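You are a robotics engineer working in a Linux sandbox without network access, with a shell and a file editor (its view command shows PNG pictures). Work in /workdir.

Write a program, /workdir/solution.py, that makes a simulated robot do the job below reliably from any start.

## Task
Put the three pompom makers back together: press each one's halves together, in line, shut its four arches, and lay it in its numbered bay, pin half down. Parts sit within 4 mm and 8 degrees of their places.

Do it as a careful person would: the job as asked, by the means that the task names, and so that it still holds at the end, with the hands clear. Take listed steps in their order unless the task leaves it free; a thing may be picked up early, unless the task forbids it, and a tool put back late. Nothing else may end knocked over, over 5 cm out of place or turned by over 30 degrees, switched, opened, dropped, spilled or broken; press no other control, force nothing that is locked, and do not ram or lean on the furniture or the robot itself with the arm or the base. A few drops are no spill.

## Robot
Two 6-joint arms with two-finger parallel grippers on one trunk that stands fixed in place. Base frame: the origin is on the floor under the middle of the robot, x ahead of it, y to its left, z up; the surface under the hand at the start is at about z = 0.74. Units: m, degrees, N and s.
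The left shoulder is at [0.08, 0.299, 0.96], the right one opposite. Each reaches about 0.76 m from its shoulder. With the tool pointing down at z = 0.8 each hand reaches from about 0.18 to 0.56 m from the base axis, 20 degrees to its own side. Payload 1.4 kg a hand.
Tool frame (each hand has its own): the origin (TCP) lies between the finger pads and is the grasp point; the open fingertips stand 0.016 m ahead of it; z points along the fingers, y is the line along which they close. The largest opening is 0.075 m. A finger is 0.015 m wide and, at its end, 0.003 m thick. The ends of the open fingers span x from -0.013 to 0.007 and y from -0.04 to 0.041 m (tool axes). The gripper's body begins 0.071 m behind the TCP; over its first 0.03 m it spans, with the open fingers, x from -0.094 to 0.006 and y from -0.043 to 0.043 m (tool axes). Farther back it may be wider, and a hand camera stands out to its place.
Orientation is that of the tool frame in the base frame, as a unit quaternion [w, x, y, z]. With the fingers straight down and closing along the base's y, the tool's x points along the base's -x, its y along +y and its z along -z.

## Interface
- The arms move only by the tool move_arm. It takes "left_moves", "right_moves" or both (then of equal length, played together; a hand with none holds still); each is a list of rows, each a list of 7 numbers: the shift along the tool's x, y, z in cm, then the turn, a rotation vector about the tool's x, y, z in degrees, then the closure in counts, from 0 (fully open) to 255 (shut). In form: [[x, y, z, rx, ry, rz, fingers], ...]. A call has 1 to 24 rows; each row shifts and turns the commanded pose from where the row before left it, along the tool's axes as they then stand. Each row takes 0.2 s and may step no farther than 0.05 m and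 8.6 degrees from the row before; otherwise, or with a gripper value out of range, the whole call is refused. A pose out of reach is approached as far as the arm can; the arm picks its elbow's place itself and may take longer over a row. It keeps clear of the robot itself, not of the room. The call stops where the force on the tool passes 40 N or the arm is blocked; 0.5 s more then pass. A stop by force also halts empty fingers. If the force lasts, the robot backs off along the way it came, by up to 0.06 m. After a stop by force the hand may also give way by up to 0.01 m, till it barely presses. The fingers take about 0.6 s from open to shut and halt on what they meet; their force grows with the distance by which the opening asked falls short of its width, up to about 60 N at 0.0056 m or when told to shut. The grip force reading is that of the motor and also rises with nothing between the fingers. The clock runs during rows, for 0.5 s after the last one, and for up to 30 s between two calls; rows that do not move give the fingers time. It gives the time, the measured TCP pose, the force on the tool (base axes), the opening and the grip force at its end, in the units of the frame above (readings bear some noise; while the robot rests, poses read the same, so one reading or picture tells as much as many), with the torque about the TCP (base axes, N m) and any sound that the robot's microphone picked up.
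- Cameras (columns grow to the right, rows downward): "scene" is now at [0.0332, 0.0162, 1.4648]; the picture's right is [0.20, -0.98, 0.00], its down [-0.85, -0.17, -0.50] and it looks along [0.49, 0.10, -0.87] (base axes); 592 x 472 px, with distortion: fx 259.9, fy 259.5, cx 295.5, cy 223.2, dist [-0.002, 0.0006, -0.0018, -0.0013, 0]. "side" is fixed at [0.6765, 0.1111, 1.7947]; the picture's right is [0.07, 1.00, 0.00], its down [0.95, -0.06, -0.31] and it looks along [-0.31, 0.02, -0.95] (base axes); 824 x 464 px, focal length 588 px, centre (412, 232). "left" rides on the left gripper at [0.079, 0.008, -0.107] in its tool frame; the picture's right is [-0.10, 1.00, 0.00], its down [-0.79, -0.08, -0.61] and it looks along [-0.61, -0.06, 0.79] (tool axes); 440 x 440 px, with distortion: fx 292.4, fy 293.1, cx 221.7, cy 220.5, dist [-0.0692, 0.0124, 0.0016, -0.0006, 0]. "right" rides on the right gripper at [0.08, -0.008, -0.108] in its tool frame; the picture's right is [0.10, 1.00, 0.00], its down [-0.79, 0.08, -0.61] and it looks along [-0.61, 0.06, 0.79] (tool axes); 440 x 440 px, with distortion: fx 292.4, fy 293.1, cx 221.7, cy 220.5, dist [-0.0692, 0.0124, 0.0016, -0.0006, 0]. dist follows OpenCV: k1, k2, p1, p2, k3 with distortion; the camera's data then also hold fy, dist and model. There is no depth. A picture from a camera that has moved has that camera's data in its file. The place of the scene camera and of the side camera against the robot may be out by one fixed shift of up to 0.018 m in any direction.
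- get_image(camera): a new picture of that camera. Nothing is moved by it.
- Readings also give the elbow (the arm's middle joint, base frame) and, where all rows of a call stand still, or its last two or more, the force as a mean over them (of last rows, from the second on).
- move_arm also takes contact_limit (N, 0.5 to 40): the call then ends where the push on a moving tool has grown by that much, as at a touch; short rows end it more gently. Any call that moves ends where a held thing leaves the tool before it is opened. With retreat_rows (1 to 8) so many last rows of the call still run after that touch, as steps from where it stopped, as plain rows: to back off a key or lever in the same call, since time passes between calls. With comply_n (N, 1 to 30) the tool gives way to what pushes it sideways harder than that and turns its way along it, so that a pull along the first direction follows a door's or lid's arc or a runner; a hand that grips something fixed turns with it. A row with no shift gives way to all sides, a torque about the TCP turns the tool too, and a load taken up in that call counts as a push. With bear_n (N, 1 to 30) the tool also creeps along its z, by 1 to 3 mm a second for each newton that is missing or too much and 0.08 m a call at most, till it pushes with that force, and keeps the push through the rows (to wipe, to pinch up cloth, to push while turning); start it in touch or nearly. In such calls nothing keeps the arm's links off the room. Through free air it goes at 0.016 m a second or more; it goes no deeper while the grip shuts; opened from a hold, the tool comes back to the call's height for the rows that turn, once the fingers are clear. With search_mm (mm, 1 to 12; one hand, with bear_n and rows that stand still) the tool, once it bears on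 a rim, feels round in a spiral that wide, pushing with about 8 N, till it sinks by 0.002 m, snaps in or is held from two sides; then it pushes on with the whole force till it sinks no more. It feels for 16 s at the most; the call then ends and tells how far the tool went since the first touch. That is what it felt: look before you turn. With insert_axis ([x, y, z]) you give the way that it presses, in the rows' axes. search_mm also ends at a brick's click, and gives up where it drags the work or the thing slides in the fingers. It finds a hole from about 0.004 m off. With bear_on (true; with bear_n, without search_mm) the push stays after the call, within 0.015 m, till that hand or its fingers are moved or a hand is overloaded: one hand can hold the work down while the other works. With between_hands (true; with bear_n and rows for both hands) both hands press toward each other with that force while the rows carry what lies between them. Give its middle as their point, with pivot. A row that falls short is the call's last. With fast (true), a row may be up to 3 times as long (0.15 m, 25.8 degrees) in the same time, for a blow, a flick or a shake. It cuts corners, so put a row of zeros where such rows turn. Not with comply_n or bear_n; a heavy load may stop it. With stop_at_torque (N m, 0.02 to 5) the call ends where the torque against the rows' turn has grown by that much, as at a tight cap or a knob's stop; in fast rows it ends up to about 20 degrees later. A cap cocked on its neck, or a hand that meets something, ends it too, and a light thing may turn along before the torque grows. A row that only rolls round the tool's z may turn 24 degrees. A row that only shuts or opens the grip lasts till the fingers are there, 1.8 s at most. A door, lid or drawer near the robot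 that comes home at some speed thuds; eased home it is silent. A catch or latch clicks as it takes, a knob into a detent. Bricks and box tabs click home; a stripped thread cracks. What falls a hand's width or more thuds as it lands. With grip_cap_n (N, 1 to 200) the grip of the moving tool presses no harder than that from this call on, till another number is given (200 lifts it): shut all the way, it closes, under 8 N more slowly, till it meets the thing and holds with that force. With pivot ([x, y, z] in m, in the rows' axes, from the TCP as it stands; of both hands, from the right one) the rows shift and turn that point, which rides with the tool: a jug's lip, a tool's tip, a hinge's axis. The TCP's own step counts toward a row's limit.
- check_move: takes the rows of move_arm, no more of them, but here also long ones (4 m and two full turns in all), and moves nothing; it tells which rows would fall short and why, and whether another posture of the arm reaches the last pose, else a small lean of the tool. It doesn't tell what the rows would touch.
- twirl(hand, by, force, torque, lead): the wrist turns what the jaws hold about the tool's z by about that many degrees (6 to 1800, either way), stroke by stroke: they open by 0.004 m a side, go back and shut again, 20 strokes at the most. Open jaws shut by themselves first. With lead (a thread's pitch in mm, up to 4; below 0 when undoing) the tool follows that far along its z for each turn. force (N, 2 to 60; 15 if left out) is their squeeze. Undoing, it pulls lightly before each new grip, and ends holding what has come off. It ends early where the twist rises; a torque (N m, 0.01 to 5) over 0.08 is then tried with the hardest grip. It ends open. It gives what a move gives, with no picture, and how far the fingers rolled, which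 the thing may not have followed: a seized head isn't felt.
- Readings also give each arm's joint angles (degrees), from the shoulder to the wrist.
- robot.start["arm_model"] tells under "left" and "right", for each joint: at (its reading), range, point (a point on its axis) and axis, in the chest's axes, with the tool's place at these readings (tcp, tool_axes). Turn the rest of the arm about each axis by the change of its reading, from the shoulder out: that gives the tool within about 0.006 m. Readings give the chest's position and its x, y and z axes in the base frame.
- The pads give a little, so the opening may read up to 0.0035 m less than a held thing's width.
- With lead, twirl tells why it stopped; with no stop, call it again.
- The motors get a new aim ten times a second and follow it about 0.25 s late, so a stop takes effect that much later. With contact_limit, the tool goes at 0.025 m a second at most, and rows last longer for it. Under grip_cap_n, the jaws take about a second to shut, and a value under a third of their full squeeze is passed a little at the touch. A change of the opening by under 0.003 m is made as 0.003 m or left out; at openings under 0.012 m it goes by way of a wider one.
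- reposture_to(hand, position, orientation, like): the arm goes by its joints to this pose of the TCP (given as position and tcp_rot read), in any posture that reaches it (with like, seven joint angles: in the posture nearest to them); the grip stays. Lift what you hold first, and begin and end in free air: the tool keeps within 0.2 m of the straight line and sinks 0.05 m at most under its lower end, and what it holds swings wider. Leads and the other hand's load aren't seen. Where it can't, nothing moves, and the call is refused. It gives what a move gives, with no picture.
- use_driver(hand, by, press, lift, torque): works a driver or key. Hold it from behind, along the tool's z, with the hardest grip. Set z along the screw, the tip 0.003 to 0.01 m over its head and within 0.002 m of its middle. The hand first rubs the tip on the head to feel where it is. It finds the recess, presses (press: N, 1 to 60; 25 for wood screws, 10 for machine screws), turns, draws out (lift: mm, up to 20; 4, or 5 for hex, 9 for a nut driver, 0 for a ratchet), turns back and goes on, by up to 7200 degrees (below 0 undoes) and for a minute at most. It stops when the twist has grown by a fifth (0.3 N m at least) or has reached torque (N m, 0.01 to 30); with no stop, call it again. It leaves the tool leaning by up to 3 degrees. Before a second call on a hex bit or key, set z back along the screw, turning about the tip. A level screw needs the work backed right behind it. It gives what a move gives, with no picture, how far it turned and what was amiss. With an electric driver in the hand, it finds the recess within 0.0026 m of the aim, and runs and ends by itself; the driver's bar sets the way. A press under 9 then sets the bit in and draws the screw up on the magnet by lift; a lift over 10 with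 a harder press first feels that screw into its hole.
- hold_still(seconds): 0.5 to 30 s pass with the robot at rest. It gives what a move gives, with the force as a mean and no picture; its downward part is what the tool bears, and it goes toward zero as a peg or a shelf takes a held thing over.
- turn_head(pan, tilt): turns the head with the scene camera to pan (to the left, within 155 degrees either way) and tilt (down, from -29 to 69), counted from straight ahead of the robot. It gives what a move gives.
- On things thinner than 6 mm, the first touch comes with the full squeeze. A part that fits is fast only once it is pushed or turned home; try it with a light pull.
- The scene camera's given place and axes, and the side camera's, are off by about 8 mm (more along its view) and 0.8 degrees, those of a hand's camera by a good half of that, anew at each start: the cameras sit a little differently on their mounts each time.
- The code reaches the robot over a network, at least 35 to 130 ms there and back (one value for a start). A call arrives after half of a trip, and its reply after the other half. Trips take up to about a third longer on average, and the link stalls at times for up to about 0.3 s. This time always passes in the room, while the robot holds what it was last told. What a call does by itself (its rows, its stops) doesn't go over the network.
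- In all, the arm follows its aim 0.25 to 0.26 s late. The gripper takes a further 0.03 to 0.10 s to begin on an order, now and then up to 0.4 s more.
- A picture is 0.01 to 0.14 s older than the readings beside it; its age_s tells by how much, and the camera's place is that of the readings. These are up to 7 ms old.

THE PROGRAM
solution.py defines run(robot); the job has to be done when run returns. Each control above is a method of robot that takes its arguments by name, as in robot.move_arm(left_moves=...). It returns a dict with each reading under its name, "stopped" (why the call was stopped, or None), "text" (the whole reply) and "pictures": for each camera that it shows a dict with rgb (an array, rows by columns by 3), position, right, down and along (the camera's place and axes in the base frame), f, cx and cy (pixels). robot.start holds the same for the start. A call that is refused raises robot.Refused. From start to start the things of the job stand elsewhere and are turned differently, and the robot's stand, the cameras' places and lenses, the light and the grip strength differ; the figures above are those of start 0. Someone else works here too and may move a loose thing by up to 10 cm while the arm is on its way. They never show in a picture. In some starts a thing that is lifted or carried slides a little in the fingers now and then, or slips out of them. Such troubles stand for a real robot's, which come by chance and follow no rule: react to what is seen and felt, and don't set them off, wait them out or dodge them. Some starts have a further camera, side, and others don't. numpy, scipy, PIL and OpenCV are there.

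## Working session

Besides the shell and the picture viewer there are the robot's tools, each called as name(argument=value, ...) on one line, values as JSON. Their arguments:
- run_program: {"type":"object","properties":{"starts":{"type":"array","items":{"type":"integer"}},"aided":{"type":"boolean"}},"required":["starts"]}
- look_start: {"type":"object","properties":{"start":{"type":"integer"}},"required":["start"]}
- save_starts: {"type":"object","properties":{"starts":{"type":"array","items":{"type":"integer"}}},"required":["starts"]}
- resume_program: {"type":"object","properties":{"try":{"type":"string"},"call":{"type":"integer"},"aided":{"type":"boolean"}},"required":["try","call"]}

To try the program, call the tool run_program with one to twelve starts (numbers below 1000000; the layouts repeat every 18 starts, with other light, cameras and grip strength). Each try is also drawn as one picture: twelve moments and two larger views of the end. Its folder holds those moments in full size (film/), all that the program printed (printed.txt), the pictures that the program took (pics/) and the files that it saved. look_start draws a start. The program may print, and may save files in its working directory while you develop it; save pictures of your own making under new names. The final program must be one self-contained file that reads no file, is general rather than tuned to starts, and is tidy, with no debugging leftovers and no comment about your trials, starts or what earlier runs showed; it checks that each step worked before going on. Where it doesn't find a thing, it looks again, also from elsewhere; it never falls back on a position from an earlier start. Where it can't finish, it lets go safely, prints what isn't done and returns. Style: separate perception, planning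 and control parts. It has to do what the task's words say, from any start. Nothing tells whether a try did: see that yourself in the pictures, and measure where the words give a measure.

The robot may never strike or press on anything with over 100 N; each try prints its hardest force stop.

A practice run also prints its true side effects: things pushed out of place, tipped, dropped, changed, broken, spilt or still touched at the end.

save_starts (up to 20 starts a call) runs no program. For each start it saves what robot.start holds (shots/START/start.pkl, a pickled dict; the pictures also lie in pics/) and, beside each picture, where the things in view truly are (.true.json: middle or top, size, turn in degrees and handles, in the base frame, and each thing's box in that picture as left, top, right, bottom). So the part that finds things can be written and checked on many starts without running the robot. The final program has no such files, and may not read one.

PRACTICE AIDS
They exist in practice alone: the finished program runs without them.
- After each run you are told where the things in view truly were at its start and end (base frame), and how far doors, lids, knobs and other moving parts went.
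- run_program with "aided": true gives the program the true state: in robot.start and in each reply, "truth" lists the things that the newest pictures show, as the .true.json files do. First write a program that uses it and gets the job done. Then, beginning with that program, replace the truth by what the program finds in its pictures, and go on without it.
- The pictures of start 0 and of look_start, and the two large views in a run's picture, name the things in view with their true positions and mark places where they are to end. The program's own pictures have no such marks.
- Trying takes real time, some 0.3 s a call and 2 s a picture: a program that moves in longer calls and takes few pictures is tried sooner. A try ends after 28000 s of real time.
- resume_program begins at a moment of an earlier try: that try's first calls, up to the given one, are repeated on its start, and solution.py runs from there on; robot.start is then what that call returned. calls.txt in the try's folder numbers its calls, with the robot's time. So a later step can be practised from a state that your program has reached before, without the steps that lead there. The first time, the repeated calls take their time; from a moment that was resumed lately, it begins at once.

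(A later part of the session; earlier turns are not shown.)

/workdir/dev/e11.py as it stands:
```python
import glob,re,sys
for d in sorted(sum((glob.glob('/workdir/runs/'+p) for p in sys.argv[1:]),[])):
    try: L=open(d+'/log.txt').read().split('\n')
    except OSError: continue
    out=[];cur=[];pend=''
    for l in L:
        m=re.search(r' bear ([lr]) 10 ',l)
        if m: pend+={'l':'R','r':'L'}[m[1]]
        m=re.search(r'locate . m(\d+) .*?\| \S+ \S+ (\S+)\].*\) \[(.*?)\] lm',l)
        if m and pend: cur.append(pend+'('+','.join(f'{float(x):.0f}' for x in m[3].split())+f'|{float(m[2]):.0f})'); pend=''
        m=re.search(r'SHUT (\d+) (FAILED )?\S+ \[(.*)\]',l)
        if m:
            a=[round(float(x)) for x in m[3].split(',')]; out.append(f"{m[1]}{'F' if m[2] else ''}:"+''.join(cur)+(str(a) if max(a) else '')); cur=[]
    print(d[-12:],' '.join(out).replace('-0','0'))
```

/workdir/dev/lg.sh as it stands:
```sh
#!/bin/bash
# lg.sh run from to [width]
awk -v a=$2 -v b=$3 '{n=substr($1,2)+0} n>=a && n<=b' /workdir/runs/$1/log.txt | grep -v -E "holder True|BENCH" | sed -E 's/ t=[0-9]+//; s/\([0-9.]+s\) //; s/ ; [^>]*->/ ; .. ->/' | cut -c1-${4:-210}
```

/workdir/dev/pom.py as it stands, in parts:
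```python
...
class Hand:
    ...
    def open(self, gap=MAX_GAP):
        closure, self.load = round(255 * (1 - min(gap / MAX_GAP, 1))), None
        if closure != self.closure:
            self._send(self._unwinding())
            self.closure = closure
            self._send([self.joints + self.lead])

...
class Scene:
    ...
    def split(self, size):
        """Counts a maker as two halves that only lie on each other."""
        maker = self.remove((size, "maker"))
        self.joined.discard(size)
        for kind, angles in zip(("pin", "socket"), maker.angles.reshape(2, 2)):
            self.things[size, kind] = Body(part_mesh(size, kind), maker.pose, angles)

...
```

run_program(starts=[143,152,155,146,149,160], aided=true)

```text
start 143: the program ran to its end; ended at 1884 s after 782 calls; force stops 0; side effects: none; picture: runs/030_start143/film.png
truly, at the start (base frame, m): pin half middle [0.471, -0.031, 0.762], turned 146.0 degrees; pin half middle [0.584, 0.271, 0.762], turned 176.0 degrees; pin half middle [0.521, 0.132, 0.762], turned 6.0 degrees; socket half middle [0.469, -0.532, 0.757], turned -157.0 degrees; socket half middle [0.477, -0.195, 0.757], turned 110.0 degrees; socket half middle [0.538, -0.381, 0.757], turned 36.0 degrees; white first upper arch middle [0.418, -0.553, 0.754], turned to 166.0 degrees (shut 0.0, open 180.0); blue second upper arch middle [0.478, -0.427, 0.754], turned to 169.0 degrees (shut 0.0, open 180.0); white second upper arch middle [0.519, -0.509, 0.754], turned to 171.0 degrees (shut 0.0, open 180.0); teal first lower arch middle [0.519, 0.274, 0.76], turned to 170.0 degrees (shut 0.0, open 180.0); teal second upper arch middle [0.502, -0.256, 0.754], turned to 170.0 degrees (shut 0.0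, open 180.0); blue second lower arch middle [0.446, 0.121, 0.761], turned to 170.0 degrees (shut 0.0, open 180.0)
truly, at the end (base frame, m): pin half middle [0.641, -0.057, 0.77], turned 179.0 degrees; pin half middle [0.64, -0.119, 0.77], turned 0.0 degrees; pin half middle [0.641, -0.193, 0.77], turned 0.0 degrees; socket half middle [0.641, -0.057, 0.782], turned 0.0 degrees; socket half middle [0.64, -0.119, 0.782], turned 0.0 degrees; socket half middle [0.641, -0.193, 0.782], turned -180.0 degrees
truly, parts that move: white first upper arch turns from 0 (shut) to 180 (open) degrees: 166 at the start, 0 to 166 on the way, 0 at the end; blue second upper arch turns from 0 (shut) to 180 (open) degrees: 169 at the start, -0 to 169 on the way, 0 at the end; white second upper arch turns from 0 (shut) to 180 (open) degrees: 171 at the start, -0 to 171 on the way, -0 at the end; teal first lower arch turns from 0 (shut) to 180 (open) degrees: 170 at the start, -0 to 170.1 on the way, 0 at the end; teal second upper arch turns from 0 (shut) to 180 (open) degrees: 170 at the start, -0 to 170 on the way, 0 at the end; blue second lower arch turns from 0 (shut) to 180 (open) degrees: 170 at the start, -0 to 170 on the way, 0 at the end; white first lower arch turns from 0 (shut) to 180 (open) degrees: 172 at the start, -0 to 174.1 on the way, -0 at the end; teal first upper arch turns from 0 (shut) to 180 (open) degrees: 168 at the start, -0 to 168 on the way, 0 at the end
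#181 Looking again, because the 38 mm maker does not lie in its bay.
#199 Looking again, because not all parts were found.
#216 Looking again, because not all parts were found.
#376 Looking again, because not all parts were found.
#393 Looking again, because not all parts were found.
#410 Looking again, because not all parts were found.
#593 Looking again, because not all parts were found.
#644 Looking again, because the 38 mm maker does not lie in its bay.
#661 Looking again, because not all parts were found.
#678 Looking again, because not all parts were found.
#695 Looking again, because not all parts were found.
#712 Looking again, because not all parts were found.
#759 Looking again, because the 38 mm maker does not lie in its bay.
#776 Looking again, because not all parts were found.
#782 The 38 mm maker is NOT done.
#782 The 48 mm maker lies shut in its bay.
#782 The 58 mm maker lies shut in its bay.
cpu 652 s, 782 calls, 1821 s real, clock 1884, rss 340 MB

start 152: the program ran to its end; ended at 1014 s after 517 calls; force stops 0; side effects: none; picture: runs/030_start152/film.png
truly, at the start (base frame, m): pin half middle [0.581, 0.292, 0.762], turned -13.0 degrees; pin half middle [0.599, 0.182, 0.762], turned 168.0 degrees; pin half middle [0.517, 0.076, 0.762], turned -166.0 degrees; socket half middle [0.522, -0.569, 0.757], turned -60.0 degrees; socket half middle [0.482, -0.224, 0.757], turned 107.0 degrees; socket half middle [0.565, -0.469, 0.757], turned -28.0 degrees; blue first lower arch middle [0.444, 0.056, 0.761], turned to 168.0 degrees (shut 0.0, open 180.0); teal first lower arch middle [0.535, 0.194, 0.76], turned to 170.0 degrees (shut 0.0, open 180.0); white second lower arch middle [0.527, 0.305, 0.76], turned to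 168.0 degrees (shut 0.0, open 180.0); blue second upper arch middle [0.497, -0.435, 0.754], turned to 169.0 degrees (shut 0.0, open 180.0); white second upper arch middle [0.493, -0.522, 0.754], turned to 171.0 degrees (shut 0.0, open 180.0); blue second lower arch middle [0.59, 0.097, 0.761], turned to 170.0 degrees (shut 0.0, open 180.0); teal second upper arch middle [0.503, -0.286, 0.754], turned to 170.0 degrees (shut 0.0, open 180.0); teal first upper arch middle [0.462, -0.162, 0.754], turned to 168.0 degrees (shut 0.0, open 180.0); work board middle [0.536, -0.13, 0.744], turned -90.0 degrees; teal second lower arch middle [0.663, 0.17, 0.76], turned to 169.0 degrees (shut 0.0, open 180.0)
truly, at the end (base frame, m): pin half middle [0.64, -0.056, 0.77], turned 179.0 degrees; pin half middle [0.641, -0.122, 0.77], turned 179.0 degrees; pin half middle [0.641, -0.197, 0.77], turned 179.0 degrees; socket half middle [0.64, -0.056, 0.782], turned 180.0 degrees; socket half middle [0.641, -0.122, 0.782], turned 179.0 degrees; socket half middle [0.641, -0.197, 0.782], turned -1.0 degrees
truly, parts that move: blue first lower arch turns from 0 (shut) to 180 (open) degrees: 168 at the start, -0 to 168 on the way, 0 at the end; teal first lower arch turns from 0 (shut) to 180 (open) degrees: 170 at the start, -0 to 170 on the way, 0 at the end; white second lower arch turns from 0 (shut) to 180 (open) degrees: 168 at the start, -0 to 168 on the way, 0 at the end; blue second upper arch turns from 0 (shut) to 180 (open) degrees: 169 at the start, -0 to 169 on the way, 0 at the end; white second upper arch turns from 0 (shut) to 180 (open) degrees: 171 at the start, -0 to 171 on the way, 0 at the end; blue second lower arch turns from 0 (shut) to 180 (open) degrees: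 170 at the start, -0 to 170.1 on the way, 0 at the end; teal second upper arch turns from 0 (shut) to 180 (open) degrees: 170 at the start, -0 to 170.3 on the way, -0 at the end; teal first upper arch turns from 0 (shut) to 180 (open) degrees: 168 at the start, -0 to 168 on the way, 0 at the end
#58 Looking again, because the grip on the 48 mm pin half failed.
#517 The 38 mm maker lies shut in its bay.
#517 The 48 mm maker lies shut in its bay.
#517 The 58 mm maker lies shut in its bay.
cpu 179 s, 517 calls, 908 s real, clock 1014, rss 367 MB

start 155: the program ran to its end; ended at 1102 s after 570 calls; force stops 0; side effects: none; picture: runs/030_start155/film.png
truly, at the start (base frame, m): pin half middle [0.396, -0.05, 0.762], turned -7.0 degrees; pin half middle [0.434, 0.219, 0.762], turned -149.0 degrees; pin half middle [0.471, 0.132, 0.762], turned 6.0 degrees; socket half middle [0.486, -0.561, 0.757], turned -102.0 degrees; socket half middle [0.447, -0.244, 0.757], turned 130.0 degrees; socket half middle [0.422, -0.463, 0.757], turned -84.0 degrees; teal first upper arch middle [0.405, -0.194, 0.754], turned to 168.0 degrees (shut 0.0, open 180.0); white second lower arch middle [0.341, -0.043, 0.76], turned to 168.0 degrees (shut 0.0, open 180.0); blue second lower arch middle [0.396, 0.121, 0.761], turned to 170.0 degrees (shut 0.0, open 180.0); teal first lower arch middle [0.379, 0.184, 0.76], turned to 170.0 degrees (shut 0.0, open 180.0); teal second upper arch middle [0.49, -0.293, 0.754], turned to 170.0 degrees (shut 0.0, open 180.0); blue second upper arch middle [0.412, -0.388, 0.754], turned to 169.0 degrees (shut 0.0, open 180.0); work board middle [0.486, -0.13, 0.744], turned -90.0 degrees; white first lower arch middle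 [0.451, -0.054, 0.76], turned to 172.0 degrees (shut 0.0, open 180.0); maker holder middle [0.58, -0.133, 0.759], turned -90.0 degrees; blue first lower arch middle [0.546, 0.142, 0.761], turned to 168.0 degrees (shut 0.0, open 180.0)
truly, at the end (base frame, m): pin half middle [0.591, -0.058, 0.77], turned -180.0 degrees; pin half middle [0.588, -0.121, 0.77], turned -180.0 degrees; pin half middle [0.588, -0.196, 0.77], turned 0.0 degrees; socket half middle [0.591, -0.058, 0.782], turned -180.0 degrees; socket half middle [0.588, -0.121, 0.782], turned 0.0 degrees; socket half middle [0.588, -0.196, 0.782], turned 0.0 degrees
truly, parts that move: teal first upper arch turns from 0 (shut) to 180 (open) degrees: 168 at the start, -0 to 168 on the way, 0 at the end; white second lower arch turns from 0 (shut) to 180 (open) degrees: 168 at the start, -0 to 168 on the way, 0 at the end; blue second lower arch turns from 0 (shut) to 180 (open) degrees: 170 at the start, -0 to 170 on the way, 0 at the end; teal first lower arch turns from 0 (shut) to 180 (open) degrees: 170 at the start, -0 to 170 on the way, 0 at the end; teal second upper arch turns from 0 (shut) to 180 (open) degrees: 170 at the start, -0 to 170 on the way, 0 at the end; blue second upper arch turns from 0 (shut) to 180 (open) degrees: 169 at the start, -0 to 169 on the way, 0 at the end; white first lower arch turns from 0 (shut) to 180 (open) degrees: 172 at the start, -0 to 172 on the way, 0 at the end; blue first lower arch turns from 0 (shut) to 180 (open) degrees: 168 at the start, 0 to 168 on the way, 0 at the end
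#173 Looking again, because the 58 mm maker does not lie in its bay.
#570 The 38 mm maker lies shut in its bay.
#570 The 48 mm maker lies shut in its bay.
#570 The 58 mm maker lies shut in its bay.
cpu 188 s, 570 calls, 1004 s real, clock 1102, rss 365 MB

start 146: the program ran to its end; ended at 1211 s after 584 calls; force stops 0; side effects: none; picture: runs/030_start146/film.png
truly, at the start (base frame, m): pin half middle [0.37, 0.116, 0.762], turned 16.0 degrees; pin half middle [0.409, 0.299, 0.762], turned 18.0 degrees; pin half middle [0.39, 0.206, 0.762], turned 174.0 degrees; socket half middle [0.38, -0.526, 0.755], turned 125.0 degrees; socket half middle [0.302, -0.108, 0.757], turned -121.0 degrees; socket half middle [0.339, -0.368, 0.757], turned 9.0 degrees; teal first upper arch middle [0.269, -0.165, 0.754], turned to 168.0 degrees (shut 0.0, open 180.0); teal second upper arch middle [0.334, -0.051, 0.754], turned to 170.0 degrees (shut 0.0, open 180.0); work board middle [0.386, -0.08, 0.744], turned -90.0 degrees; white second lower arch middle [0.317, 0.101, 0.76], turned to 168.0 degrees (shut 0.0, open 180.0); maker holder middle [0.48, -0.083, 0.759], turned -90.0 degrees; blue first lower arch middle [0.314, 0.213, 0.761], turned to 168.0 degrees (shut 0.0, open 180.0); white first lower arch middle [0.422, 0.133, 0.76], turned to 172.0 degrees (shut 0.0, open 180.0); teal second lower arch middle [0.347, 0.277, 0.76], turned to 169.0 degrees (shut 0.0, open 180.0); blue second lower arch middle [0.466, 0.201, 0.761], turned to 170.0 degrees (shut 0.0, open 180.0); blue first upper arch middle [0.414, -0.354, 0.754], turned to 170.0 degrees (shut 0.0, open 180.0)
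truly, at the end (base frame, m): pin half middle [0.49, -0.009, 0.77], turned -2.0 degrees; pin half middle [0.489, -0.071, 0.77], turned -1.0 degrees; pin half middle [0.49, -0.147, 0.77], turned 1.0 degrees; socket half middle [0.49, -0.009, 0.782], turned 179.0 degrees; socket half middle [0.489, -0.071, 0.782], turned -1.0 degrees; socket half middle [0.49, -0.147, 0.782], turned -180.0 degrees; blue second upper arch middle [0.493, -0.156, 0.778], turned to 0.0 degrees (shut 0.0, open 180.0); blue first lower arch middle [0.493, -0.156, 0.769], turned to 0.0 degrees (shut 0.0, open 180.0); blue first upper arch middle [0.486, -0.137, 0.778], turned to 0.0 degrees (shut 0.0, open 180.0); pompom kit box middle [0.294, -0.859, 0.758], turned 3.0 degrees; blue second lower arch middle [0.486, -0.137, 0.769], turned to 0.0 degrees (shut 0.0, open 180.0)
truly, parts that move: teal first upper arch turns from 0 (shut) to 180 (open) degrees: 168 at the start, 0 to 168 on the way, 0 at the end; teal second upper arch turns from 0 (shut) to 180 (open) degrees: 170 at the start, -0 to 170.1 on the way, 0 at the end; white second lower arch turns from 0 (shut) to 180 (open) degrees: 168 at the start, -0 to 168 on the way, -0 at the end; blue first lower arch turns from 0 (shut) to 180 (open) degrees: 168 at the start, -0 to 168 on the way, 0 at the end; white first lower arch turns from 0 (shut) to 180 (open) degrees: 172 at the start, -0 to 172 on the way, -0 at the end; teal second lower arch turns from 0 (shut) to 180 (open) degrees: 169 at the start, -0 to 169 on the way, -0 at the end; blue second lower arch turns from 0 (shut) to 180 (open) degrees: 170 at the start, -0 to 170 on the way, 0 at the end; blue first upper arch turns from 0 (shut) to 180 (open) degrees: 170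 at the start, -0 to 170 on the way, 0 at the end
#411 Looking again, because the 38 mm socket half is not where it was.
#432 Looking again, because the 38 mm socket half is not where it was.
#584 The 38 mm maker lies shut in its bay.
#584 The 48 mm maker lies shut in its bay.
#584 The 58 mm maker lies shut in its bay.
cpu 271 s, 584 calls, 1187 s real, clock 1211, rss 384 MB

start 149: the program ran to its end; ended at 1192 s after 635 calls; force stops 0; side effects: none; picture: runs/030_start149/film.png
truly, at the start (base frame, m): pin half middle [0.283, 0.133, 0.762], turned 125.0 degrees; pin half middle [0.38, 0.453, 0.762], turned 154.0 degrees; pin half middle [0.416, 0.329, 0.762], turned -16.0 degrees; socket half middle [0.444, -0.372, 0.757], turned 157.0 degrees; socket half middle [0.405, -0.15, 0.757], turned -10.0 degrees; socket half middle [0.34, -0.259, 0.757], turned 177.0 degrees; teal second upper arch middle [0.34, -0.141, 0.754], turned to 170.0 degrees (shut 0.0, open 180.0); white first lower arch middle [0.25, 0.177, 0.76], turned to 172.0 degrees (shut 0.0, open 180.0); blue second lower arch middle [0.342, 0.347, 0.761], turned to 170.0 degrees (shut 0.0, open 180.0); work board middle [0.386, 0.02, 0.744], turned -90.0 degrees; white second lower arch middle [0.315, 0.088, 0.76], turned to 168.0 degrees (shut 0.0, open 180.0); teal first upper arch middle [0.47, -0.16, 0.754], turned to 168.0 degrees (shut 0.0, open 180.0); blue first lower arch middle [0.49, 0.31, 0.761], turned to 168.0 degrees (shut 0.0, open 180.0); blue first upper arch middle [0.264, -0.258, 0.754], turned to 170.0 degrees (shut 0.0, open 180.0); maker holder middle [0.48, 0.017, 0.759], turned -90.0 degrees; blue second upper arch middle [0.416, -0.261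, 0.754], turned to 169.0 degrees (shut 0.0, open 180.0)
truly, at the end (base frame, m): pin half middle [0.49, 0.092, 0.77], turned 180.0 degrees; pin half middle [0.489, 0.027, 0.77], turned -1.0 degrees; pin half middle [0.488, -0.045, 0.77], turned 1.0 degrees; socket half middle [0.49, 0.092, 0.782], turned -180.0 degrees; socket half middle [0.489, 0.027, 0.782], turned 0.0 degrees; socket half middle [0.488, -0.045, 0.782], turned 180.0 degrees; pompom kit box middle [0.294, -0.759, 0.758], turned 3.0 degrees
truly, parts that move: teal second upper arch turns from 0 (shut) to 180 (open) degrees: 170 at the start, -0 to 170.1 on the way, 0 at the end; white first lower arch turns from 0 (shut) to 180 (open) degrees: 172 at the start, -0 to 172 on the way, 0 at the end; blue second lower arch turns from 0 (shut) to 180 (open) degrees: 170 at the start, -0 to 170 on the way, 0 at the end; white second lower arch turns from 0 (shut) to 180 (open) degrees: 168 at the start, -0 to 168 on the way, 0 at the end; teal first upper arch turns from 0 (shut) to 180 (open) degrees: 168 at the start, -0 to 168.2 on the way, 0 at the end; blue first lower arch turns from 0 (shut) to 180 (open) degrees: 168 at the start, -0 to 168 on the way, 0 at the end; blue first upper arch turns from 0 (shut) to 180 (open) degrees: 170 at the start, -0 to 180 on the way, 0 at the end; blue second upper arch turns from 0 (shut) to 180 (open) degrees: 169 at the start, -0 to 169 on the way, 0 at the end
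#201 Looking again, because the 38 mm maker does not lie in its bay.
#465 Looking again, because the 58 mm socket half is not where it was.
#635 The 38 mm maker lies shut in its bay.
#635 The 48 mm maker lies shut in its bay.
#635 The 58 mm maker lies shut in its bay.
cpu 227 s, 635 calls, 1155 s real, clock 1192, rss 338 MB

start 160: the program ran to its end; ended at 958 s after 507 calls; force stops 0; side effects: none; picture: runs/030_start160/film.png
truly, at the start (base frame, m): pin half middle [0.357, 0.108, 0.762], turned -23.0 degrees; pin half middle [0.381, 0.517, 0.761], turned -148.0 degrees; pin half middle [0.393, 0.231, 0.762], turned -174.0 degrees; socket half middle [0.484, -0.33, 0.757], turned -163.0 degrees; socket half middle [0.338, -0.089, 0.757], turned -121.0 degrees; socket half middle [0.483, -0.232, 0.757], turned 17.0 degrees; blue first lower arch middle [0.318, 0.221, 0.761], turned to 168.0 degrees (shut 0.0, open 180.0); white second lower arch middle [0.306, 0.129, 0.76], turned to 168.0 degrees (shut 0.0, open 180.0); blue second lower arch middle [0.468, 0.242, 0.761], turned to 170.0 degrees (shut 0.0, open 180.0); white first upper arch middle [0.431, -0.345, 0.754], turned to 166.0 degrees (shut 0.0, open 180.0); white first lower arch middle [0.408, 0.088, 0.76], turned to 172.0 degrees (shut 0.0, open 180.0); blue second upper arch middle [0.411, -0.256, 0.754], turned to 169.0 degrees (shut 0.0, open 180.0); work board middle [0.436, 0.07, 0.744], turned -90.0 degrees; teal first lower arch middle [0.327, 0.481, 0.767], turned to 170.0 degrees (shut 0.0, open 180.0); maker holder middle [0.53, 0.067, 0.759], turned -90.0 degrees; white second upper arch middle [0.536, -0.313, 0.754], turned to 171.0 degrees (shut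 0.0, open 180.0)
truly, at the end (base frame, m): pin half middle [0.539, 0.142, 0.77], turned 0.0 degrees; pin half middle [0.537, 0.08, 0.77], turned 0.0 degrees; pin half middle [0.539, 0.002, 0.77], turned 179.0 degrees; socket half middle [0.539, 0.142, 0.782], turned 1.0 degrees; socket half middle [0.537, 0.08, 0.782], turned 0.0 degrees; socket half middle [0.539, 0.002, 0.782], turned 0.0 degrees; pompom kit box middle [0.344, -0.709, 0.758], turned 3.0 degrees
truly, parts that move: blue first lower arch turns from 0 (shut) to 180 (open) degrees: 168 at the start, -0 to 168 on the way, -0 at the end; white second lower arch turns from 0 (shut) to 180 (open) degrees: 168 at the start, -0 to 168 on the way, 0 at the end; blue second lower arch turns from 0 (shut) to 180 (open) degrees: 170 at the start, -0 to 170 on the way, -0 at the end; white first upper arch turns from 0 (shut) to 180 (open) degrees: 166 at the start, -0 to 166 on the way, 0 at the end; white first lower arch turns from 0 (shut) to 180 (open) degrees: 172 at the start, -0 to 172 on the way, 0 at the end; blue second upper arch turns from 0 (shut) to 180 (open) degrees: 169 at the start, -0 to 169.9 on the way, 0 at the end; teal first lower arch turns from 0 (shut) to 180 (open) degrees: 170 at the start, -0 to 170 on the way, 0 at the end; white second upper arch turns from 0 (shut) to 180 (open) degrees: 171 at the start, -0 to 171 on the way, 0 at the end
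#507 The 38 mm maker lies shut in its bay.
#507 The 48 mm maker lies shut in its bay.
#507 The 58 mm maker lies shut in its bay.
cpu 154 s, 507 calls, 880 s real, clock 958, rss 345 MB
```

```bash
cd /workdir; python dev/e11.py '030*'; dev/lg.sh 030_start143 168 200 230 | cut -c1-230; echo; dev/lg.sh 030_start155 160 174 230; echo; dev/lg.sh 030_start149 186 202 230
```

```text
030_start143 38:LR(-1,-1,0,6|1)[0, 0, 0, 4] 48:LR(-1,-1,0,5|1)[0, 0, 5, 0] 58:LR(-1,-1,0,5|1)[0, 0, 5, 0]
030_start146 48:LR(15,0,14,0|4)R(12,0,8,0|5)R(2,0,0,0|0)[0, 3, 0, 0] 58:LR(2,0,0,4|0)[0, 2, 0, 4] 38:LR(9,-1,11,5|2)R(9,-1,7,4|3)[10, 0, 5, 8]
030_start149 38:LR(20,1,21,0|-1)R(18,2,0,0|3)R(11,1,0,0|3)[0, 11, 0, 0] 48:LR(17,-1,19,3|3)R(-1,0,0,3|0)[0, 0, 3, 0] 58:LR(3,0,0,3|1)[3, 0, 3, 0]
030_start152 48:LR(-1,-1,0,3|0)[0, 0, 3, 0] 38:LR(7,-1,7,3|2)[8, 0, 7, 3] 58:LR(-1,-1,0,0|0)
030_start155 58:LR(-1,0,-1,3|0)[0, 0, 0, 3] 48:LR(-1,0,-1,4|1)[0, 0, 4, 0] 38:LR(13,-1,15,3|2)R(8,-1,4,3|1)[8, 0, 5, 4]
030_start160 38:LR(13,-1,9,3|2)R(10,-1,6,3|2)[10, 0, 6, 3] 48:LR(3,0,0,2|0)[3, 0, 0, 3] 58:LR(4,0,0,3|0)[0, 4, 0, 3]
#170  over [[0.79, 0.73], [0.79, 0.66]] rel [1.2 -1.3 18.9 | -0.3 -0.0 -0.3] true bay [ 2.  0. 18.] -2 tt1
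#175  over [[0.77, 0.73], [0.77, 0.67]] rel [1.0 0.4 20.9 | -0.1 0.2 -0.2] true bay [ 2.    1.67 20.  ] -1 tt1
#176  lowered (640.6,-56.5,25.3 yaw 0.3 tilt 0.3) (630.9,-132.5,-0.1 yaw 0.4 tilt 0.2) [-6.0, -2.7, 3.2] ''
#181  locate r m38 0.71[3.3 5.0 0.1 | 0.9 -0.7 -1.2] 0.78[-0.5 3.6 2.7 | -0.3 -0.2 0.1] ; .. -> (643.4,-52.1,24.3 yaw -0.8 tilt 0.8) [ 0. -5.  1.  1.] -- err [2.44 1.9  0.33] 0 tt0
#181 SEATED 38 FAILED [5.3 3.3 -0.4 | 0.7 -0.4 -1.3] bay [2. 2. 1.] -1 tt0 [0.0, 0.0, 0.0, 0.0] [0. 0. 1. 0.]
#181 !!! Looking again, because the 38 mm maker does not lie in its bay.
#199 SURVEY 75 fits [0.94, 0.91, 0.88, 0.91, 0.89, 0.89, 0.69, 0.8, 0.8, 0.72, 0.71, 0.71, 0.72, 0.71, 0.73, 0.6, 0.64, 0.85, 0.85, 0.69, 0.8, 0.81, 0.72, 0.72, 0.71, 0.72, 0.75, 0.78, 0.78, 0.72, 0.65, 0.79, 0.72, 0.66, 0.64, 0.6
#199     H (630.3,-129.0,-0.6 yaw 0.6 tilt 0.4) [] lm8 chi 0.8/0.7 err [ 0.31  0.95 -0.57] 1 tt0
#199     p58 (519.6,133.7,16.1 yaw 5.9 tilt 0.5) [168. 170.] lm2 chi 0.5/0.1 err [-1.4   1.67  0.09] -0 tt0
#199     s58 (538.8,-383.4,-1.0 yaw 36.4 tilt 0.7) [170. 169.] lm2 chi 1.0/0.2 err [ 0.78 -2.41 -1.01] 0 tt0
#199     p48 (580.0,268.7,16.6 yaw -4.0 tilt 0.7) [169. 171.] lm2 chi 1.1/0.3 err [-3.99 -2.25  0.58] -0 tt0
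#199     s48 (446.3,-232.4,-0.7 yaw 149.6 tilt 0.5) [168. 170.] lm2 chi 0.6/0.4 err [ 0.62 -1.37 -0.69] -0 tt0
#199 !!! Looking again, because not all parts were found.

#162  over [[0.82, 0.77], [0.82, 0.77]] rel [3.0 0.4 24.0 | 0.0 -0.6 0.0] true bay [ 2.  1. 25.] 0 tt0
#167  over [[0.82, 0.76], [0.82, 0.76]] rel [-1.1 0.2 18.8 | -0.0 0.1 0.0] true bay [-2.    0.67 19.  ] 0 tt0
#168  lowered (589.1,-198.4,28.1 yaw -0.5 tilt 0.2) (580.6,-137.1,-0.2 yaw -0.6 tilt 0.2) [-0.1, 0.1, 4.6] ''
#173  locate r m58 0.78[-0.1 2.4 1.2 | -11.8 4.1 0.9] 0.86[0.8 2.1 2.4 | -0.1 -0.2 0.0] -> (588.7,-196.7,28.0 yaw 0.0 tilt 12.6) [-0. -0.  0. -0.] -- err [ 1.66 -2.39  0.01] 0 tt12
#173 SEATED 58 FAILED [-0.7 3.0 4.1 | -11.9 4.1 0.9] bay [-2.    2.67  5.  ] 0 tt12 [0.0, 0.0, -0.0, 0.0] [1. 2. 0. 0.]
#173 !!! Looking again, because the 58 mm maker does not lie in its bay.

#188  over [[0.81, 0.72], [0.82, 0.73]] rel [-3.1 1.6 15.3 | 0.2 5.3 0.2] true bay [-5.  2. 15.] 0 tt8
#190  over [[0.82, 0.76], [0.82, 0.76]] rel [3.9 3.6 23.4 | -0.3 1.9 0.3] true bay [ 2.  4. 22.] 0 tt3
#195  over [[0.81, 0.78], [0.81, 0.78]] rel [-0.2 -0.5 18.9 | -1.6 3.3 0.0] true bay [-1.  0. 19.] 0 tt4
#196  lowered (473.3,92.9,26.0 yaw 0.5 tilt 3.5) (464.4,23.4,0.2 yaw 0.7 tilt 0.2) [0.0, 1.6, 4.6] ''
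#201  locate l m38 0.76[1.7 -0.4 -0.6 | -7.8 -4.3 -1.1] 0.82[0.4 -3.6 0.2 | -0.1 -0.5 -0.2] -> (475.4,93.7,25.1 yaw -0.9 tilt 9.6) [-0. -1. -0. -0.] -- err [-13.6    4.01  -0.88] 1 tt10
#201 SEATED 38 FAILED [1.9 -1.3 2.0 | -9.5 -1.2 -1.3] bay [ 0.   -1.33  3.  ] -2 tt10 [0.0, 0.0, 0.0, -0.0] [0.   1.67 0.   1.  ]
#201 !!! Looking again, because the 38 mm maker does not lie in its bay.
```

```bash
cd /workdir; cat src/3_find.py
```

```text
# =============================================================================================
# Perception: finding things by their colour and outline
# =============================================================================================

CELL = 2 * MM
YAW_STEP = 5 * DEG
ARCH_COLOUR = {38: "white", 48: "teal", 58: "blue"}


def colours_in(view):
    """How far each pixel has each colour; off the board, white and grey tell nothing."""
    green, blue, light = np.moveaxis(view.traits, 2, 0)
    colours = {"blue": ramp(blue, 0.35, 0.7), "wood": ramp(blue, -0.05, -0.14)}
    colours["teal"] = ramp(green, 0.4, 0.75) * (1 - colours["blue"])
    dull = 1 - colours["blue"] - colours["teal"]
    plain = ramp(green + blue + 0.2 * light.clip(0), 0.1, 0.3) * dull * view.board
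    return colours | {"white": plain * ramp(light, -0.05, 0.3), "grey": plain * ramp(light, 0.3, 0.05), "plain": plain,
                      "brown": ramp(green + blue + 0.2 * light.clip(0), 0.12, 0.05) * view.board, "table": dull * (1 - view.board)}


def rectangle(x, y, half_x, half_y):
    return np.array([[[x - half_x, y - half_y], [x + half_x, y - half_y], [x + half_x, y + half_y], [x - half_x, y + half_y]]])


def stencil(outlines, yaw, reach):
    """The area of these flat polygons, turned by yaw, on a grid of cells around their origin."""
    cells = int(reach / CELL)
    mask = np.zeros((2 * cells + 1, 2 * cells + 1), np.uint8)
    for outline in (outlines @ rotation((0, 0, yaw))[:2, :2].T / CELL + cells)[..., ::-1]:
        cv2.fillConvexPoly(mask, np.int32(outline * 16), 1, shift=4)
    return mask


def contrast_kernel(mask):
    """Mean inside the mask's edge less the mean in a band around it."""
    away, within = (cv2.distanceTransform(area, cv2.DIST_L2, 3) for area in (1 - mask, mask))
    inside, band = (within > 0) & (within < 12), (away > 1.5) & (away < 6)
    return np.float32(inside / inside.sum() - band / band.sum())


def response(evidence, kernel):
    return cv2.filter2D(evidence, -1, kernel, borderType=cv2.BORDER_CONSTANT)


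def peaks(score, count):
    score = score.copy()
    for _ in range(count):
        cell = np.unravel_index(np.argmax(score), score.shape)
        yield float(score[cell]), cell
        cv2.circle(score, (int(cell[1]), int(cell[0])), int(0.025 / CELL), -9, -1)


@lru_cache(None)
def part_kernels(size):
    """Kernels for the hub at each yaw and for an arch, about its hinge, at each direction."""
    mesh = part_mesh(size, "pin")
    upward = np.cross(mesh.faces[:, 1] - mesh.faces[:, 0], mesh.faces[:, 2] - mesh.faces[:, 0])[:, 2] > 1e-10
    hub, arch = mesh.faces[upward & (mesh.link == 0), :, :2], mesh.faces[upward & (mesh.link == 1), :, :2] - mesh.hinges[0, :2]
    reach = hinge_reach(size)
    return ([contrast_kernel(stencil(hub, yaw, reach + 0.02)) for yaw in np.arange(0, np.pi, YAW_STEP)],
            [contrast_kernel(stencil(arch, yaw, 2 * reach + 0.025)) for yaw in np.arange(0, 2 * np.pi, YAW_STEP)])


def grid(low, high, height):
    xs, ys = (np.arange(a, b, CELL) for a, b in zip(low, high))
    return np.stack(np.meshgrid(xs, ys, [height], indexing="ij"), -1)[:, :, 0]


def laid_flat(view, layers, points):
    """Layers of the view at a grid of points, and how sharply each point is seen (0 for not at all)."""
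    pixels, depth = view.project(points)
    pixels = np.float32(pixels.clip(-9, 9999))
    softening = max(0.3, 0.4 * CELL * view.focal[0] / max(np.median(depth), 0.3))
    seen = np.uint8(cv2.remap(view.usable * view.clear_of_fingers, pixels, None, cv2.INTER_NEAREST) * (depth > 0.02))
    sharpness = ramp(cv2.distanceTransform(seen, cv2.DIST_L2, 3), 1, 20) * np.maximum(depth, 0.02) ** -3.0
    return [cv2.remap(blur(layer, softening), pixels, None, cv2.INTER_LINEAR) for layer in layers], np.float32(sharpness)


def find_board(view):
    """Score and pose of the brown work board."""
    points = grid((0.1, -0.85), (0.9, 0.85), BOARD_TOP)
    (redness,), sharpness = laid_flat(view, [redness_of(view.traits)], points)
    brown = ramp(redness, *np.percentile(redness[sharpness > 0], (30, 90))) * (sharpness > 0)
    found = []
    for yaw in np.arange(-10, 11, 2) * DEG:
        (score, cell), = peaks(response(brown, contrast_kernel(stencil(rectangle(0, 0, *BOARD_HALF), yaw, 0.49))), 1)
        found.append((score, level(*points[cell], yaw)))
    return max(found, key=lambda entry: entry[0])


class TopView:
    """Views laid flat at some height and merged, as evidence for each colour; known faces are left out."""

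    def __init__(self, views, board, height, known=np.zeros((0, 3, 3))):
        self.points = grid(board[:2, 3] - BOARD_HALF - 0.14, board[:2, 3] + BOARD_HALF + 0.14, BOARD_TOP + height)
        self.known, self.off_limits = known, ~on_board(board, self.points, -0.035)
        names, total, self.sharpness = ("white", "teal", "blue", "grey", "wood"), 0, {}
        for view in views:
            colours, unknown = colours_in(view), 1 - view.silhouette(known, 3)
            layers, self.sharpness[view] = laid_flat(view, [colours[name] * unknown for name in names], self.points)
            total = total + np.array(layers) * self.sharpness[view] ** 4
        self.colours = dict(zip(names, total / (sum(sharpness ** 4 for sharpness in self.sharpness.values()) + 1e-6)))

    def rule_out_behind(self, holder):
        local = apply(inverse(holder), self.points)
        self.off_limits |= (local[..., 0] > HOLDER_HALF[0] - 0.02) & (np.abs(local[..., 1]) < HOLDER_HALF[1] + 0.01)

    def best_views(self, body):
        cells = np.rint((body.faces()[::20, 0, :2] - self.points[0, 0, :2]) / CELL).astype(int)
        cells = tuple(cells.clip(0, np.subtract(self.points.shape[:2], 1)).T)
        merit = {view: np.mean(sharpness[cells] ** 0.2) for view, sharpness in self.sharpness.items()}
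        return sorted((view for view in merit if merit[view] >= 0.7 * max(merit.values())), key=merit.get, reverse=True)

    def find_parts(self, size, count, openings=(WIDE_OPEN,)):
        """The best places for a half or a maker: (score, x, y, yaw, arch angles)."""
        hubs, arches = part_kernels(size)
        margin = int(hinge_reach(size) / CELL) + 2
        arches = [np.pad(response(self.colours[ARCH_COLOUR[size]], kernel), margin) for kernel in arches]
        rows, columns = self.points.shape[:2]

        def swings(index, end, cells=np.s_[:, :]):
            row, column = np.rint(polar(hinge_reach(size) / CELL, index * YAW_STEP + end * np.pi)).astype(int) + margin
            directions = np.rint(index + (np.array(openings) + end * np.pi) / YAW_STEP).astype(int) % len(arches)
            return np.array([arches[d][row:row + rows, column:column + columns][cells] for d in directions])

        scores = []
        for index, kernel in enumerate(hubs):
            hub, arms = response(self.colours["grey"], kernel), swings(index, 0).max(0) + swings(index, 1).max(0)
            scores.append((hub + arms + np.minimum(hub, arms)) / 4)
        found = []
        for score, cell in peaks(np.max(scores, 0) - self.off_limits, count):
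            index = int(np.argmax([layer[cell] for layer in scores]))
            angles = [openings[np.argmax(swings(index, end, cell))] for end in (0, 1)]
            found.append((score, *self.points[cell][:2], index * YAW_STEP, angles))
        return found

    def find_holder(self):
        """The likeliest pose of the holder, by its wood and its three labels."""
        shapes = [("wood", rectangle(0, 0, *HOLDER_HALF), 1 / 2)]
        shapes += [(ARCH_COLOUR[size], rectangle(-0.0565, BAY_PLACE[size][1], 0.009, 0.018), 1 / 6) for size in SIZES]
        found = []
        for yaw in np.arange(-60 * DEG, 61 * DEG, YAW_STEP):
            (score, cell), = peaks(sum(weight * response(self.colours[colour], contrast_kernel(stencil(outline, yaw, 0.145)))
                                       for colour, outline, weight in shapes) - self.off_limits, 1)
            found.append((score, level(*self.points[cell][:2], BOARD_TOP, yaw)))
        return max(found, key=lambda entry: entry[0])[1]


# =============================================================================================
# Perception: telling what a thing is
# =============================================================================================

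ANY_OPENING = tuple(np.arange(0, 171, 10) * DEG)


@dataclass
class Sighting:
    name: tuple
    view: View
    fit: Fit


class ColourEvidence:
    """Where a view shows the colour of one size's arches, and where what they lie on; other things' faces are left out."""

    def __init__(self, view, size, others):
        colours, colour = colours_in(view), ARCH_COLOUR[size]
        self.view, self.weight = view, view.usable * view.clear_of_fingers * (1 - view.silhouette(others, 3))
        self.alike = colours["plain"] + colours["table"] if colour == "white" else colours[colour]
        self.grey = colours["plain"] + colours["table"] - ramp(view.traits[..., 2], 0.25, 0.5)
        self.vote = ((self.alike - colours["brown"] - colours["table"]) * self.weight).ravel()

    def bears_out(self, body):
        """Whether the hub is grey and the arches have their colour."""
        faces, arches = body.faces(), body.mesh.link > 0
        hub = self.view.silhouette(faces[~arches]) * self.weight
        rest = self.view.silhouette(faces[arches]) * self.weight * (1 - hub)
        return np.average(self.grey, weights=hub + 1e-6) > 0.4 and np.average(self.alike, weights=rest + 1e-6) > 0.2

    def likeliest_angles(self, body):
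        """The angles at which the arches best cover their colour, found for one end after the other."""
        def area(faces, chosen):
            return self.view.silhouette(faces[chosen]).ravel() > 0

        angles, swung = body.angles.copy(), [Body(body.mesh, body.pose, 0 * body.angles + angle).faces() for angle in ANY_OPENING]
        liking = np.r_[0.15, 0.03, np.zeros(len(swung) - 2), 0.04]      # for as it is, shut and wide open
        for end in (0, 1):
            faces, links = Body(body.mesh, body.pose, angles).faces(), np.arange(end, len(angles), 2) + 1
            areas = np.array([[area(option, body.mesh.link == link) for option in (faces, *swung)] for link in links])
            shown = np.flatnonzero(areas.any((0, 1)) & ~area(faces, ~np.isin(body.mesh.link, links)))
            (lower, upper), vote = np.float32(areas[..., shown])[[0, -1]], self.vote[shown]
            score = ((lower @ vote)[:, None] + upper @ vote - (lower * vote) @ upper.T) / (lower.sum(1).max() + 1)
            score += liking[:, None] + liking + np.eye(len(liking)) * (9 if len(links) == 1 else 0.03)
            for link, choice in zip(links, np.unravel_index(np.argmax(score), score.shape)):
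                angles[link - 1] = (body.angles[link - 1], *ANY_OPENING)[choice]
        return angles

    def corrected(self, fit):
        """The fit, made anew if an arch stands quite elsewhere."""
        angles = self.likeliest_angles(fit.body) if fit.agreement > 0.5 else fit.body.angles
        if np.abs(angles - fit.body.angles).max() < 12 * DEG:
            return fit
        guess = Body(fit.body.mesh, fit.body.pose, angles)
        anew, = best_fits(self.view, [guess], [freedom(guess, 6 * MM, 6 * MM, 0.04, swing=0.1)], (NEAR_BY_COLOUR, NEAR_BY_SHADE))
        return anew if anew.agreement > fit.agreement - 0.02 else fit


def convincing(fit, name, tracked=False):
    """Whether a fit can be trusted; less will do for a thing that was only just measured."""
    return fit.agreement > (0.4 if name == HOLDER else 0.5 if tracked else 0.62)


def sight(top, name, guess, still=(), **limits):
    """A sighting of the named thing close to a guess, or None; in doubt, a second view is asked."""
    sightings = []
    for view in top.best_views(guess)[:2]:
        try:
            schedules = [NEAR_BY_SHADE, NEAR_BY_COLOUR] + [WIDE_BY_COLOUR] * (name == HOLDER)
            fit, = best_fits(view, [guess], [freedom(guess, **limits)], schedules, still, 0.86)
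            evidence = name != HOLDER and ColourEvidence(view, name[0], top.known)
            fit = evidence.corrected(fit) if evidence and not still else fit
        except Setback:
            continue
        sunk = abs(fit.body.change_from(guess)[2]) > 1.2 * limits["rise"] + 2 * MM
        if convincing(fit, name) and not sunk and (not evidence or evidence.bears_out(fit.body)):
            sightings.append(Sighting(name, view, fit))
        if sightings and fit.agreement > 0.8 or fit.agreement < 0.5:
            break
    return best_of(sightings)


def best_of(sightings):
    return max(filter(None, sightings), key=lambda sighting: sighting.fit.agreement, default=None)


def recognise_parts(top, size, kinds, openings, taken):
    """At each likely place that is not taken, the kind of part that fits best."""
    for score, x, y, yaw, angles in top.find_parts(size, 6, openings):
        guesses = {kind: Body(part_mesh(size, kind), level(x, y, BOARD_TOP + REST[kind], yaw), angles * (1 + (kind == "maker")))
                   for kind in kinds}
        if score > 0.14 and all(np.hypot(x - place[0, 3], y - place[1, 3]) > 0.03 for place in taken):
            yield best_of(sight(top, (size, kind), guess, slide=0.01, rise=0.008, tilt=0.05, swing=0.08) for kind, guess in guesses.items())
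```

```bash
cd /workdir; cat > dev/e12.py <<'EOF'
import glob,re,sys,collections,numpy as np
R=collections.defaultdict(list)
for d in sorted(sum((glob.glob('/workdir/runs/'+p) for p in sys.argv[1:]),[])):
    try: L=open(d+'/log.txt').read().split('\n')
    except OSError: continue
    for l in L:
        m=re.search(r'ROUTE m\d+ .*(left|right) cost',l)
        if m: side=m[1][0]
        m=re.search(r'over \(.*rel \[(.*?)\|.*true bay \[(.*?)\]',l)
        if m: est,tru=np.array(m[1].split(),float),np.array(m[2].split(),float)
        m=re.search(r'SEATED (\d+) (FAILED )?\S+ \[(.*?)\|.*bay \[(.*?)\] \S+ tt(\d+)',l)
        if m:
            f=np.array(m[4].split(),float); e=np.array(m[3].split(),float)
            R[int(m[1])].append((d[-3:],side,est,tru,f,int(m[5]),bool(m[2]),e))
for z in (38,48,58):
    v=R[z]; ok=[x for x in v if x[5]<4]
    print(z,len(v),'final true mean',np.mean([x[4] for x in ok],0).round(2),'sd',np.std([x[4] for x in ok],0).round(2),'y values',sorted(collections.Counter(round(x[4][1],1) for x in ok).items()))
    for s in 'lr':
        w=[x for x in ok if x[1]==s]
        if w: print('   ',s,len(w),'hover est-true',np.mean([x[2]-x[3] for x in w],0).round(2),'final-hover true',np.mean([x[4]-x[3] for x in w],0).round(2),np.std([x[4]-x[3] for x in w],0).round(2),'check est-true',np.mean([x[7]-x[4] for x in w],0).round(2),np.std([x[7]-x[4] for x in w],0).round(2))
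    print('    bad',[(x[0],x[1],x[2][:2].tolist(),x[3][:2].tolist(),x[4].tolist(),x[5]) for x in v if x[5]>=4])
EOF
python dev/e12.py '02[5-9]*' '030*'; grep -n "def true_half" -A12 dev/*.py | head -30
```

```text
38 29 final true mean [1.43 0.39 1.  ] sd [0.98 1.05 0.  ] y values [(np.float64(-1.0), 2), (np.float64(-0.7), 4), (np.float64(-0.3), 3), (np.float64(0.0), 7), (np.float64(0.3), 2), (np.float64(1.0), 5), (np.float64(1.7), 2), (np.float64(2.0), 1), (np.float64(2.7), 1), (np.float64(3.0), 1)]
    l 20 hover est-true [-0.7  -0.22  1.33] final-hover true [  0.65  -0.32 -17.7 ] [0.73 0.52 1.55] check est-true [ 0.26 -0.5   0.42] [0.92 0.41 0.83]
    r 8 hover est-true [-0.41 -0.7   0.66] final-hover true [  1.     0.5  -19.75] [0.71 0.6  1.64] check est-true [ 0.45 -0.31  0.34] [1.97 0.85 1.23]
    bad [('149', 'l', [-0.2, -0.5], [-1.0, 0.0], [0.0, -1.33, 3.0], 10)]
48 30 final true mean [-5.13  0.04  0.73] sd [31.51  5.48  1.44] y values [(np.float64(-29.0), 1), (np.float64(-1.0), 1), (np.float64(-0.7), 2), (np.float64(-0.0), 5), (np.float64(1.0), 8), (np.float64(1.3), 3), (np.float64(1.5), 1), (np.float64(1.7), 3), (np.float64(2.0), 3), (np.float64(2.3), 1), (np.float64(2.7), 1), (np.float64(3.0), 1)]
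    l 9 hover est-true [-0.01 -0.76  0.44] final-hover true [  0.56  -0.44 -18.11] [1.42 0.82 1.59] check est-true [ 0.51 -0.8   0.22] [0.71 0.29 0.34]
    r 21 hover est-true [-0.06 -1.08  0.55] final-hover true [ -7.42  -1.01 -19.  ] [37.63  6.36  2.71] check est-true [ 0.46 -1.01  0.11] [0.94 0.43 0.55]
    bad []
58 29 final true mean [0.36 0.77 1.  ] sd [1.11 0.93 0.  ] y values [(np.float64(-0.7), 1), (np.float64(-0.3), 3), (np.float64(0.0), 6), (np.float64(0.3), 4), (np.float64(0.7), 1), (np.float64(1.0), 5), (np.float64(1.3), 1), (np.float64(1.7), 2), (np.float64(2.0), 1), (np.float64(2.2), 1), (np.float64(2.3), 2), (np.float64(2.7), 1)]
    l 3 hover est-true [ 0.   -0.99  0.03] final-hover true [  0.33   0.   -20.67] [0.94 0.82 2.49] check est-true [ 1.23 -1.22 -0.6 ] [0.12 0.49 0.22]
    r 25 hover est-true [ 0.22 -0.72  0.33] final-hover true [  0.47   0.17 -18.96] [0.74 0.48 1.31] check est-true [ 0.78 -0.73 -0.41] [0.74 0.36 0.52]
    bad [('155', 'r', [-1.1, 0.2], [-2.0, 0.67], [-2.0, 2.67, 5.0], 12)]
dev/dv.py:56:def true_half(tr,size,kind):
dev/dv.py-57-    lv='lower' if kind=='pin' else 'upper'; t=tr[f'{kind} half{size}']
dev/dv.py-58-    pv=[tr[f'{COL[size]} {w} {lv} arch']['pivot'] for w in ('first','second')]
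dev/dv.py-59-    c=np.mean([t['centre'][:2],pv[0][:2],pv[1][:2]],0); z=t['centre'][2]+(0.003 if kind=='pin' else -0.008)
dev/dv.py-60-    return np.r_[c,z],t['yaw']
dev/dv.py-61-def true_rel(tr,size):
dev/dv.py-62-    a,ya=true_half(tr,size,'pin'); b,yb=true_half(tr,size,'socket')
dev/dv.py-63-    return np.r_[(b-a)*1e3,(yb-ya+90)%180-90]
```

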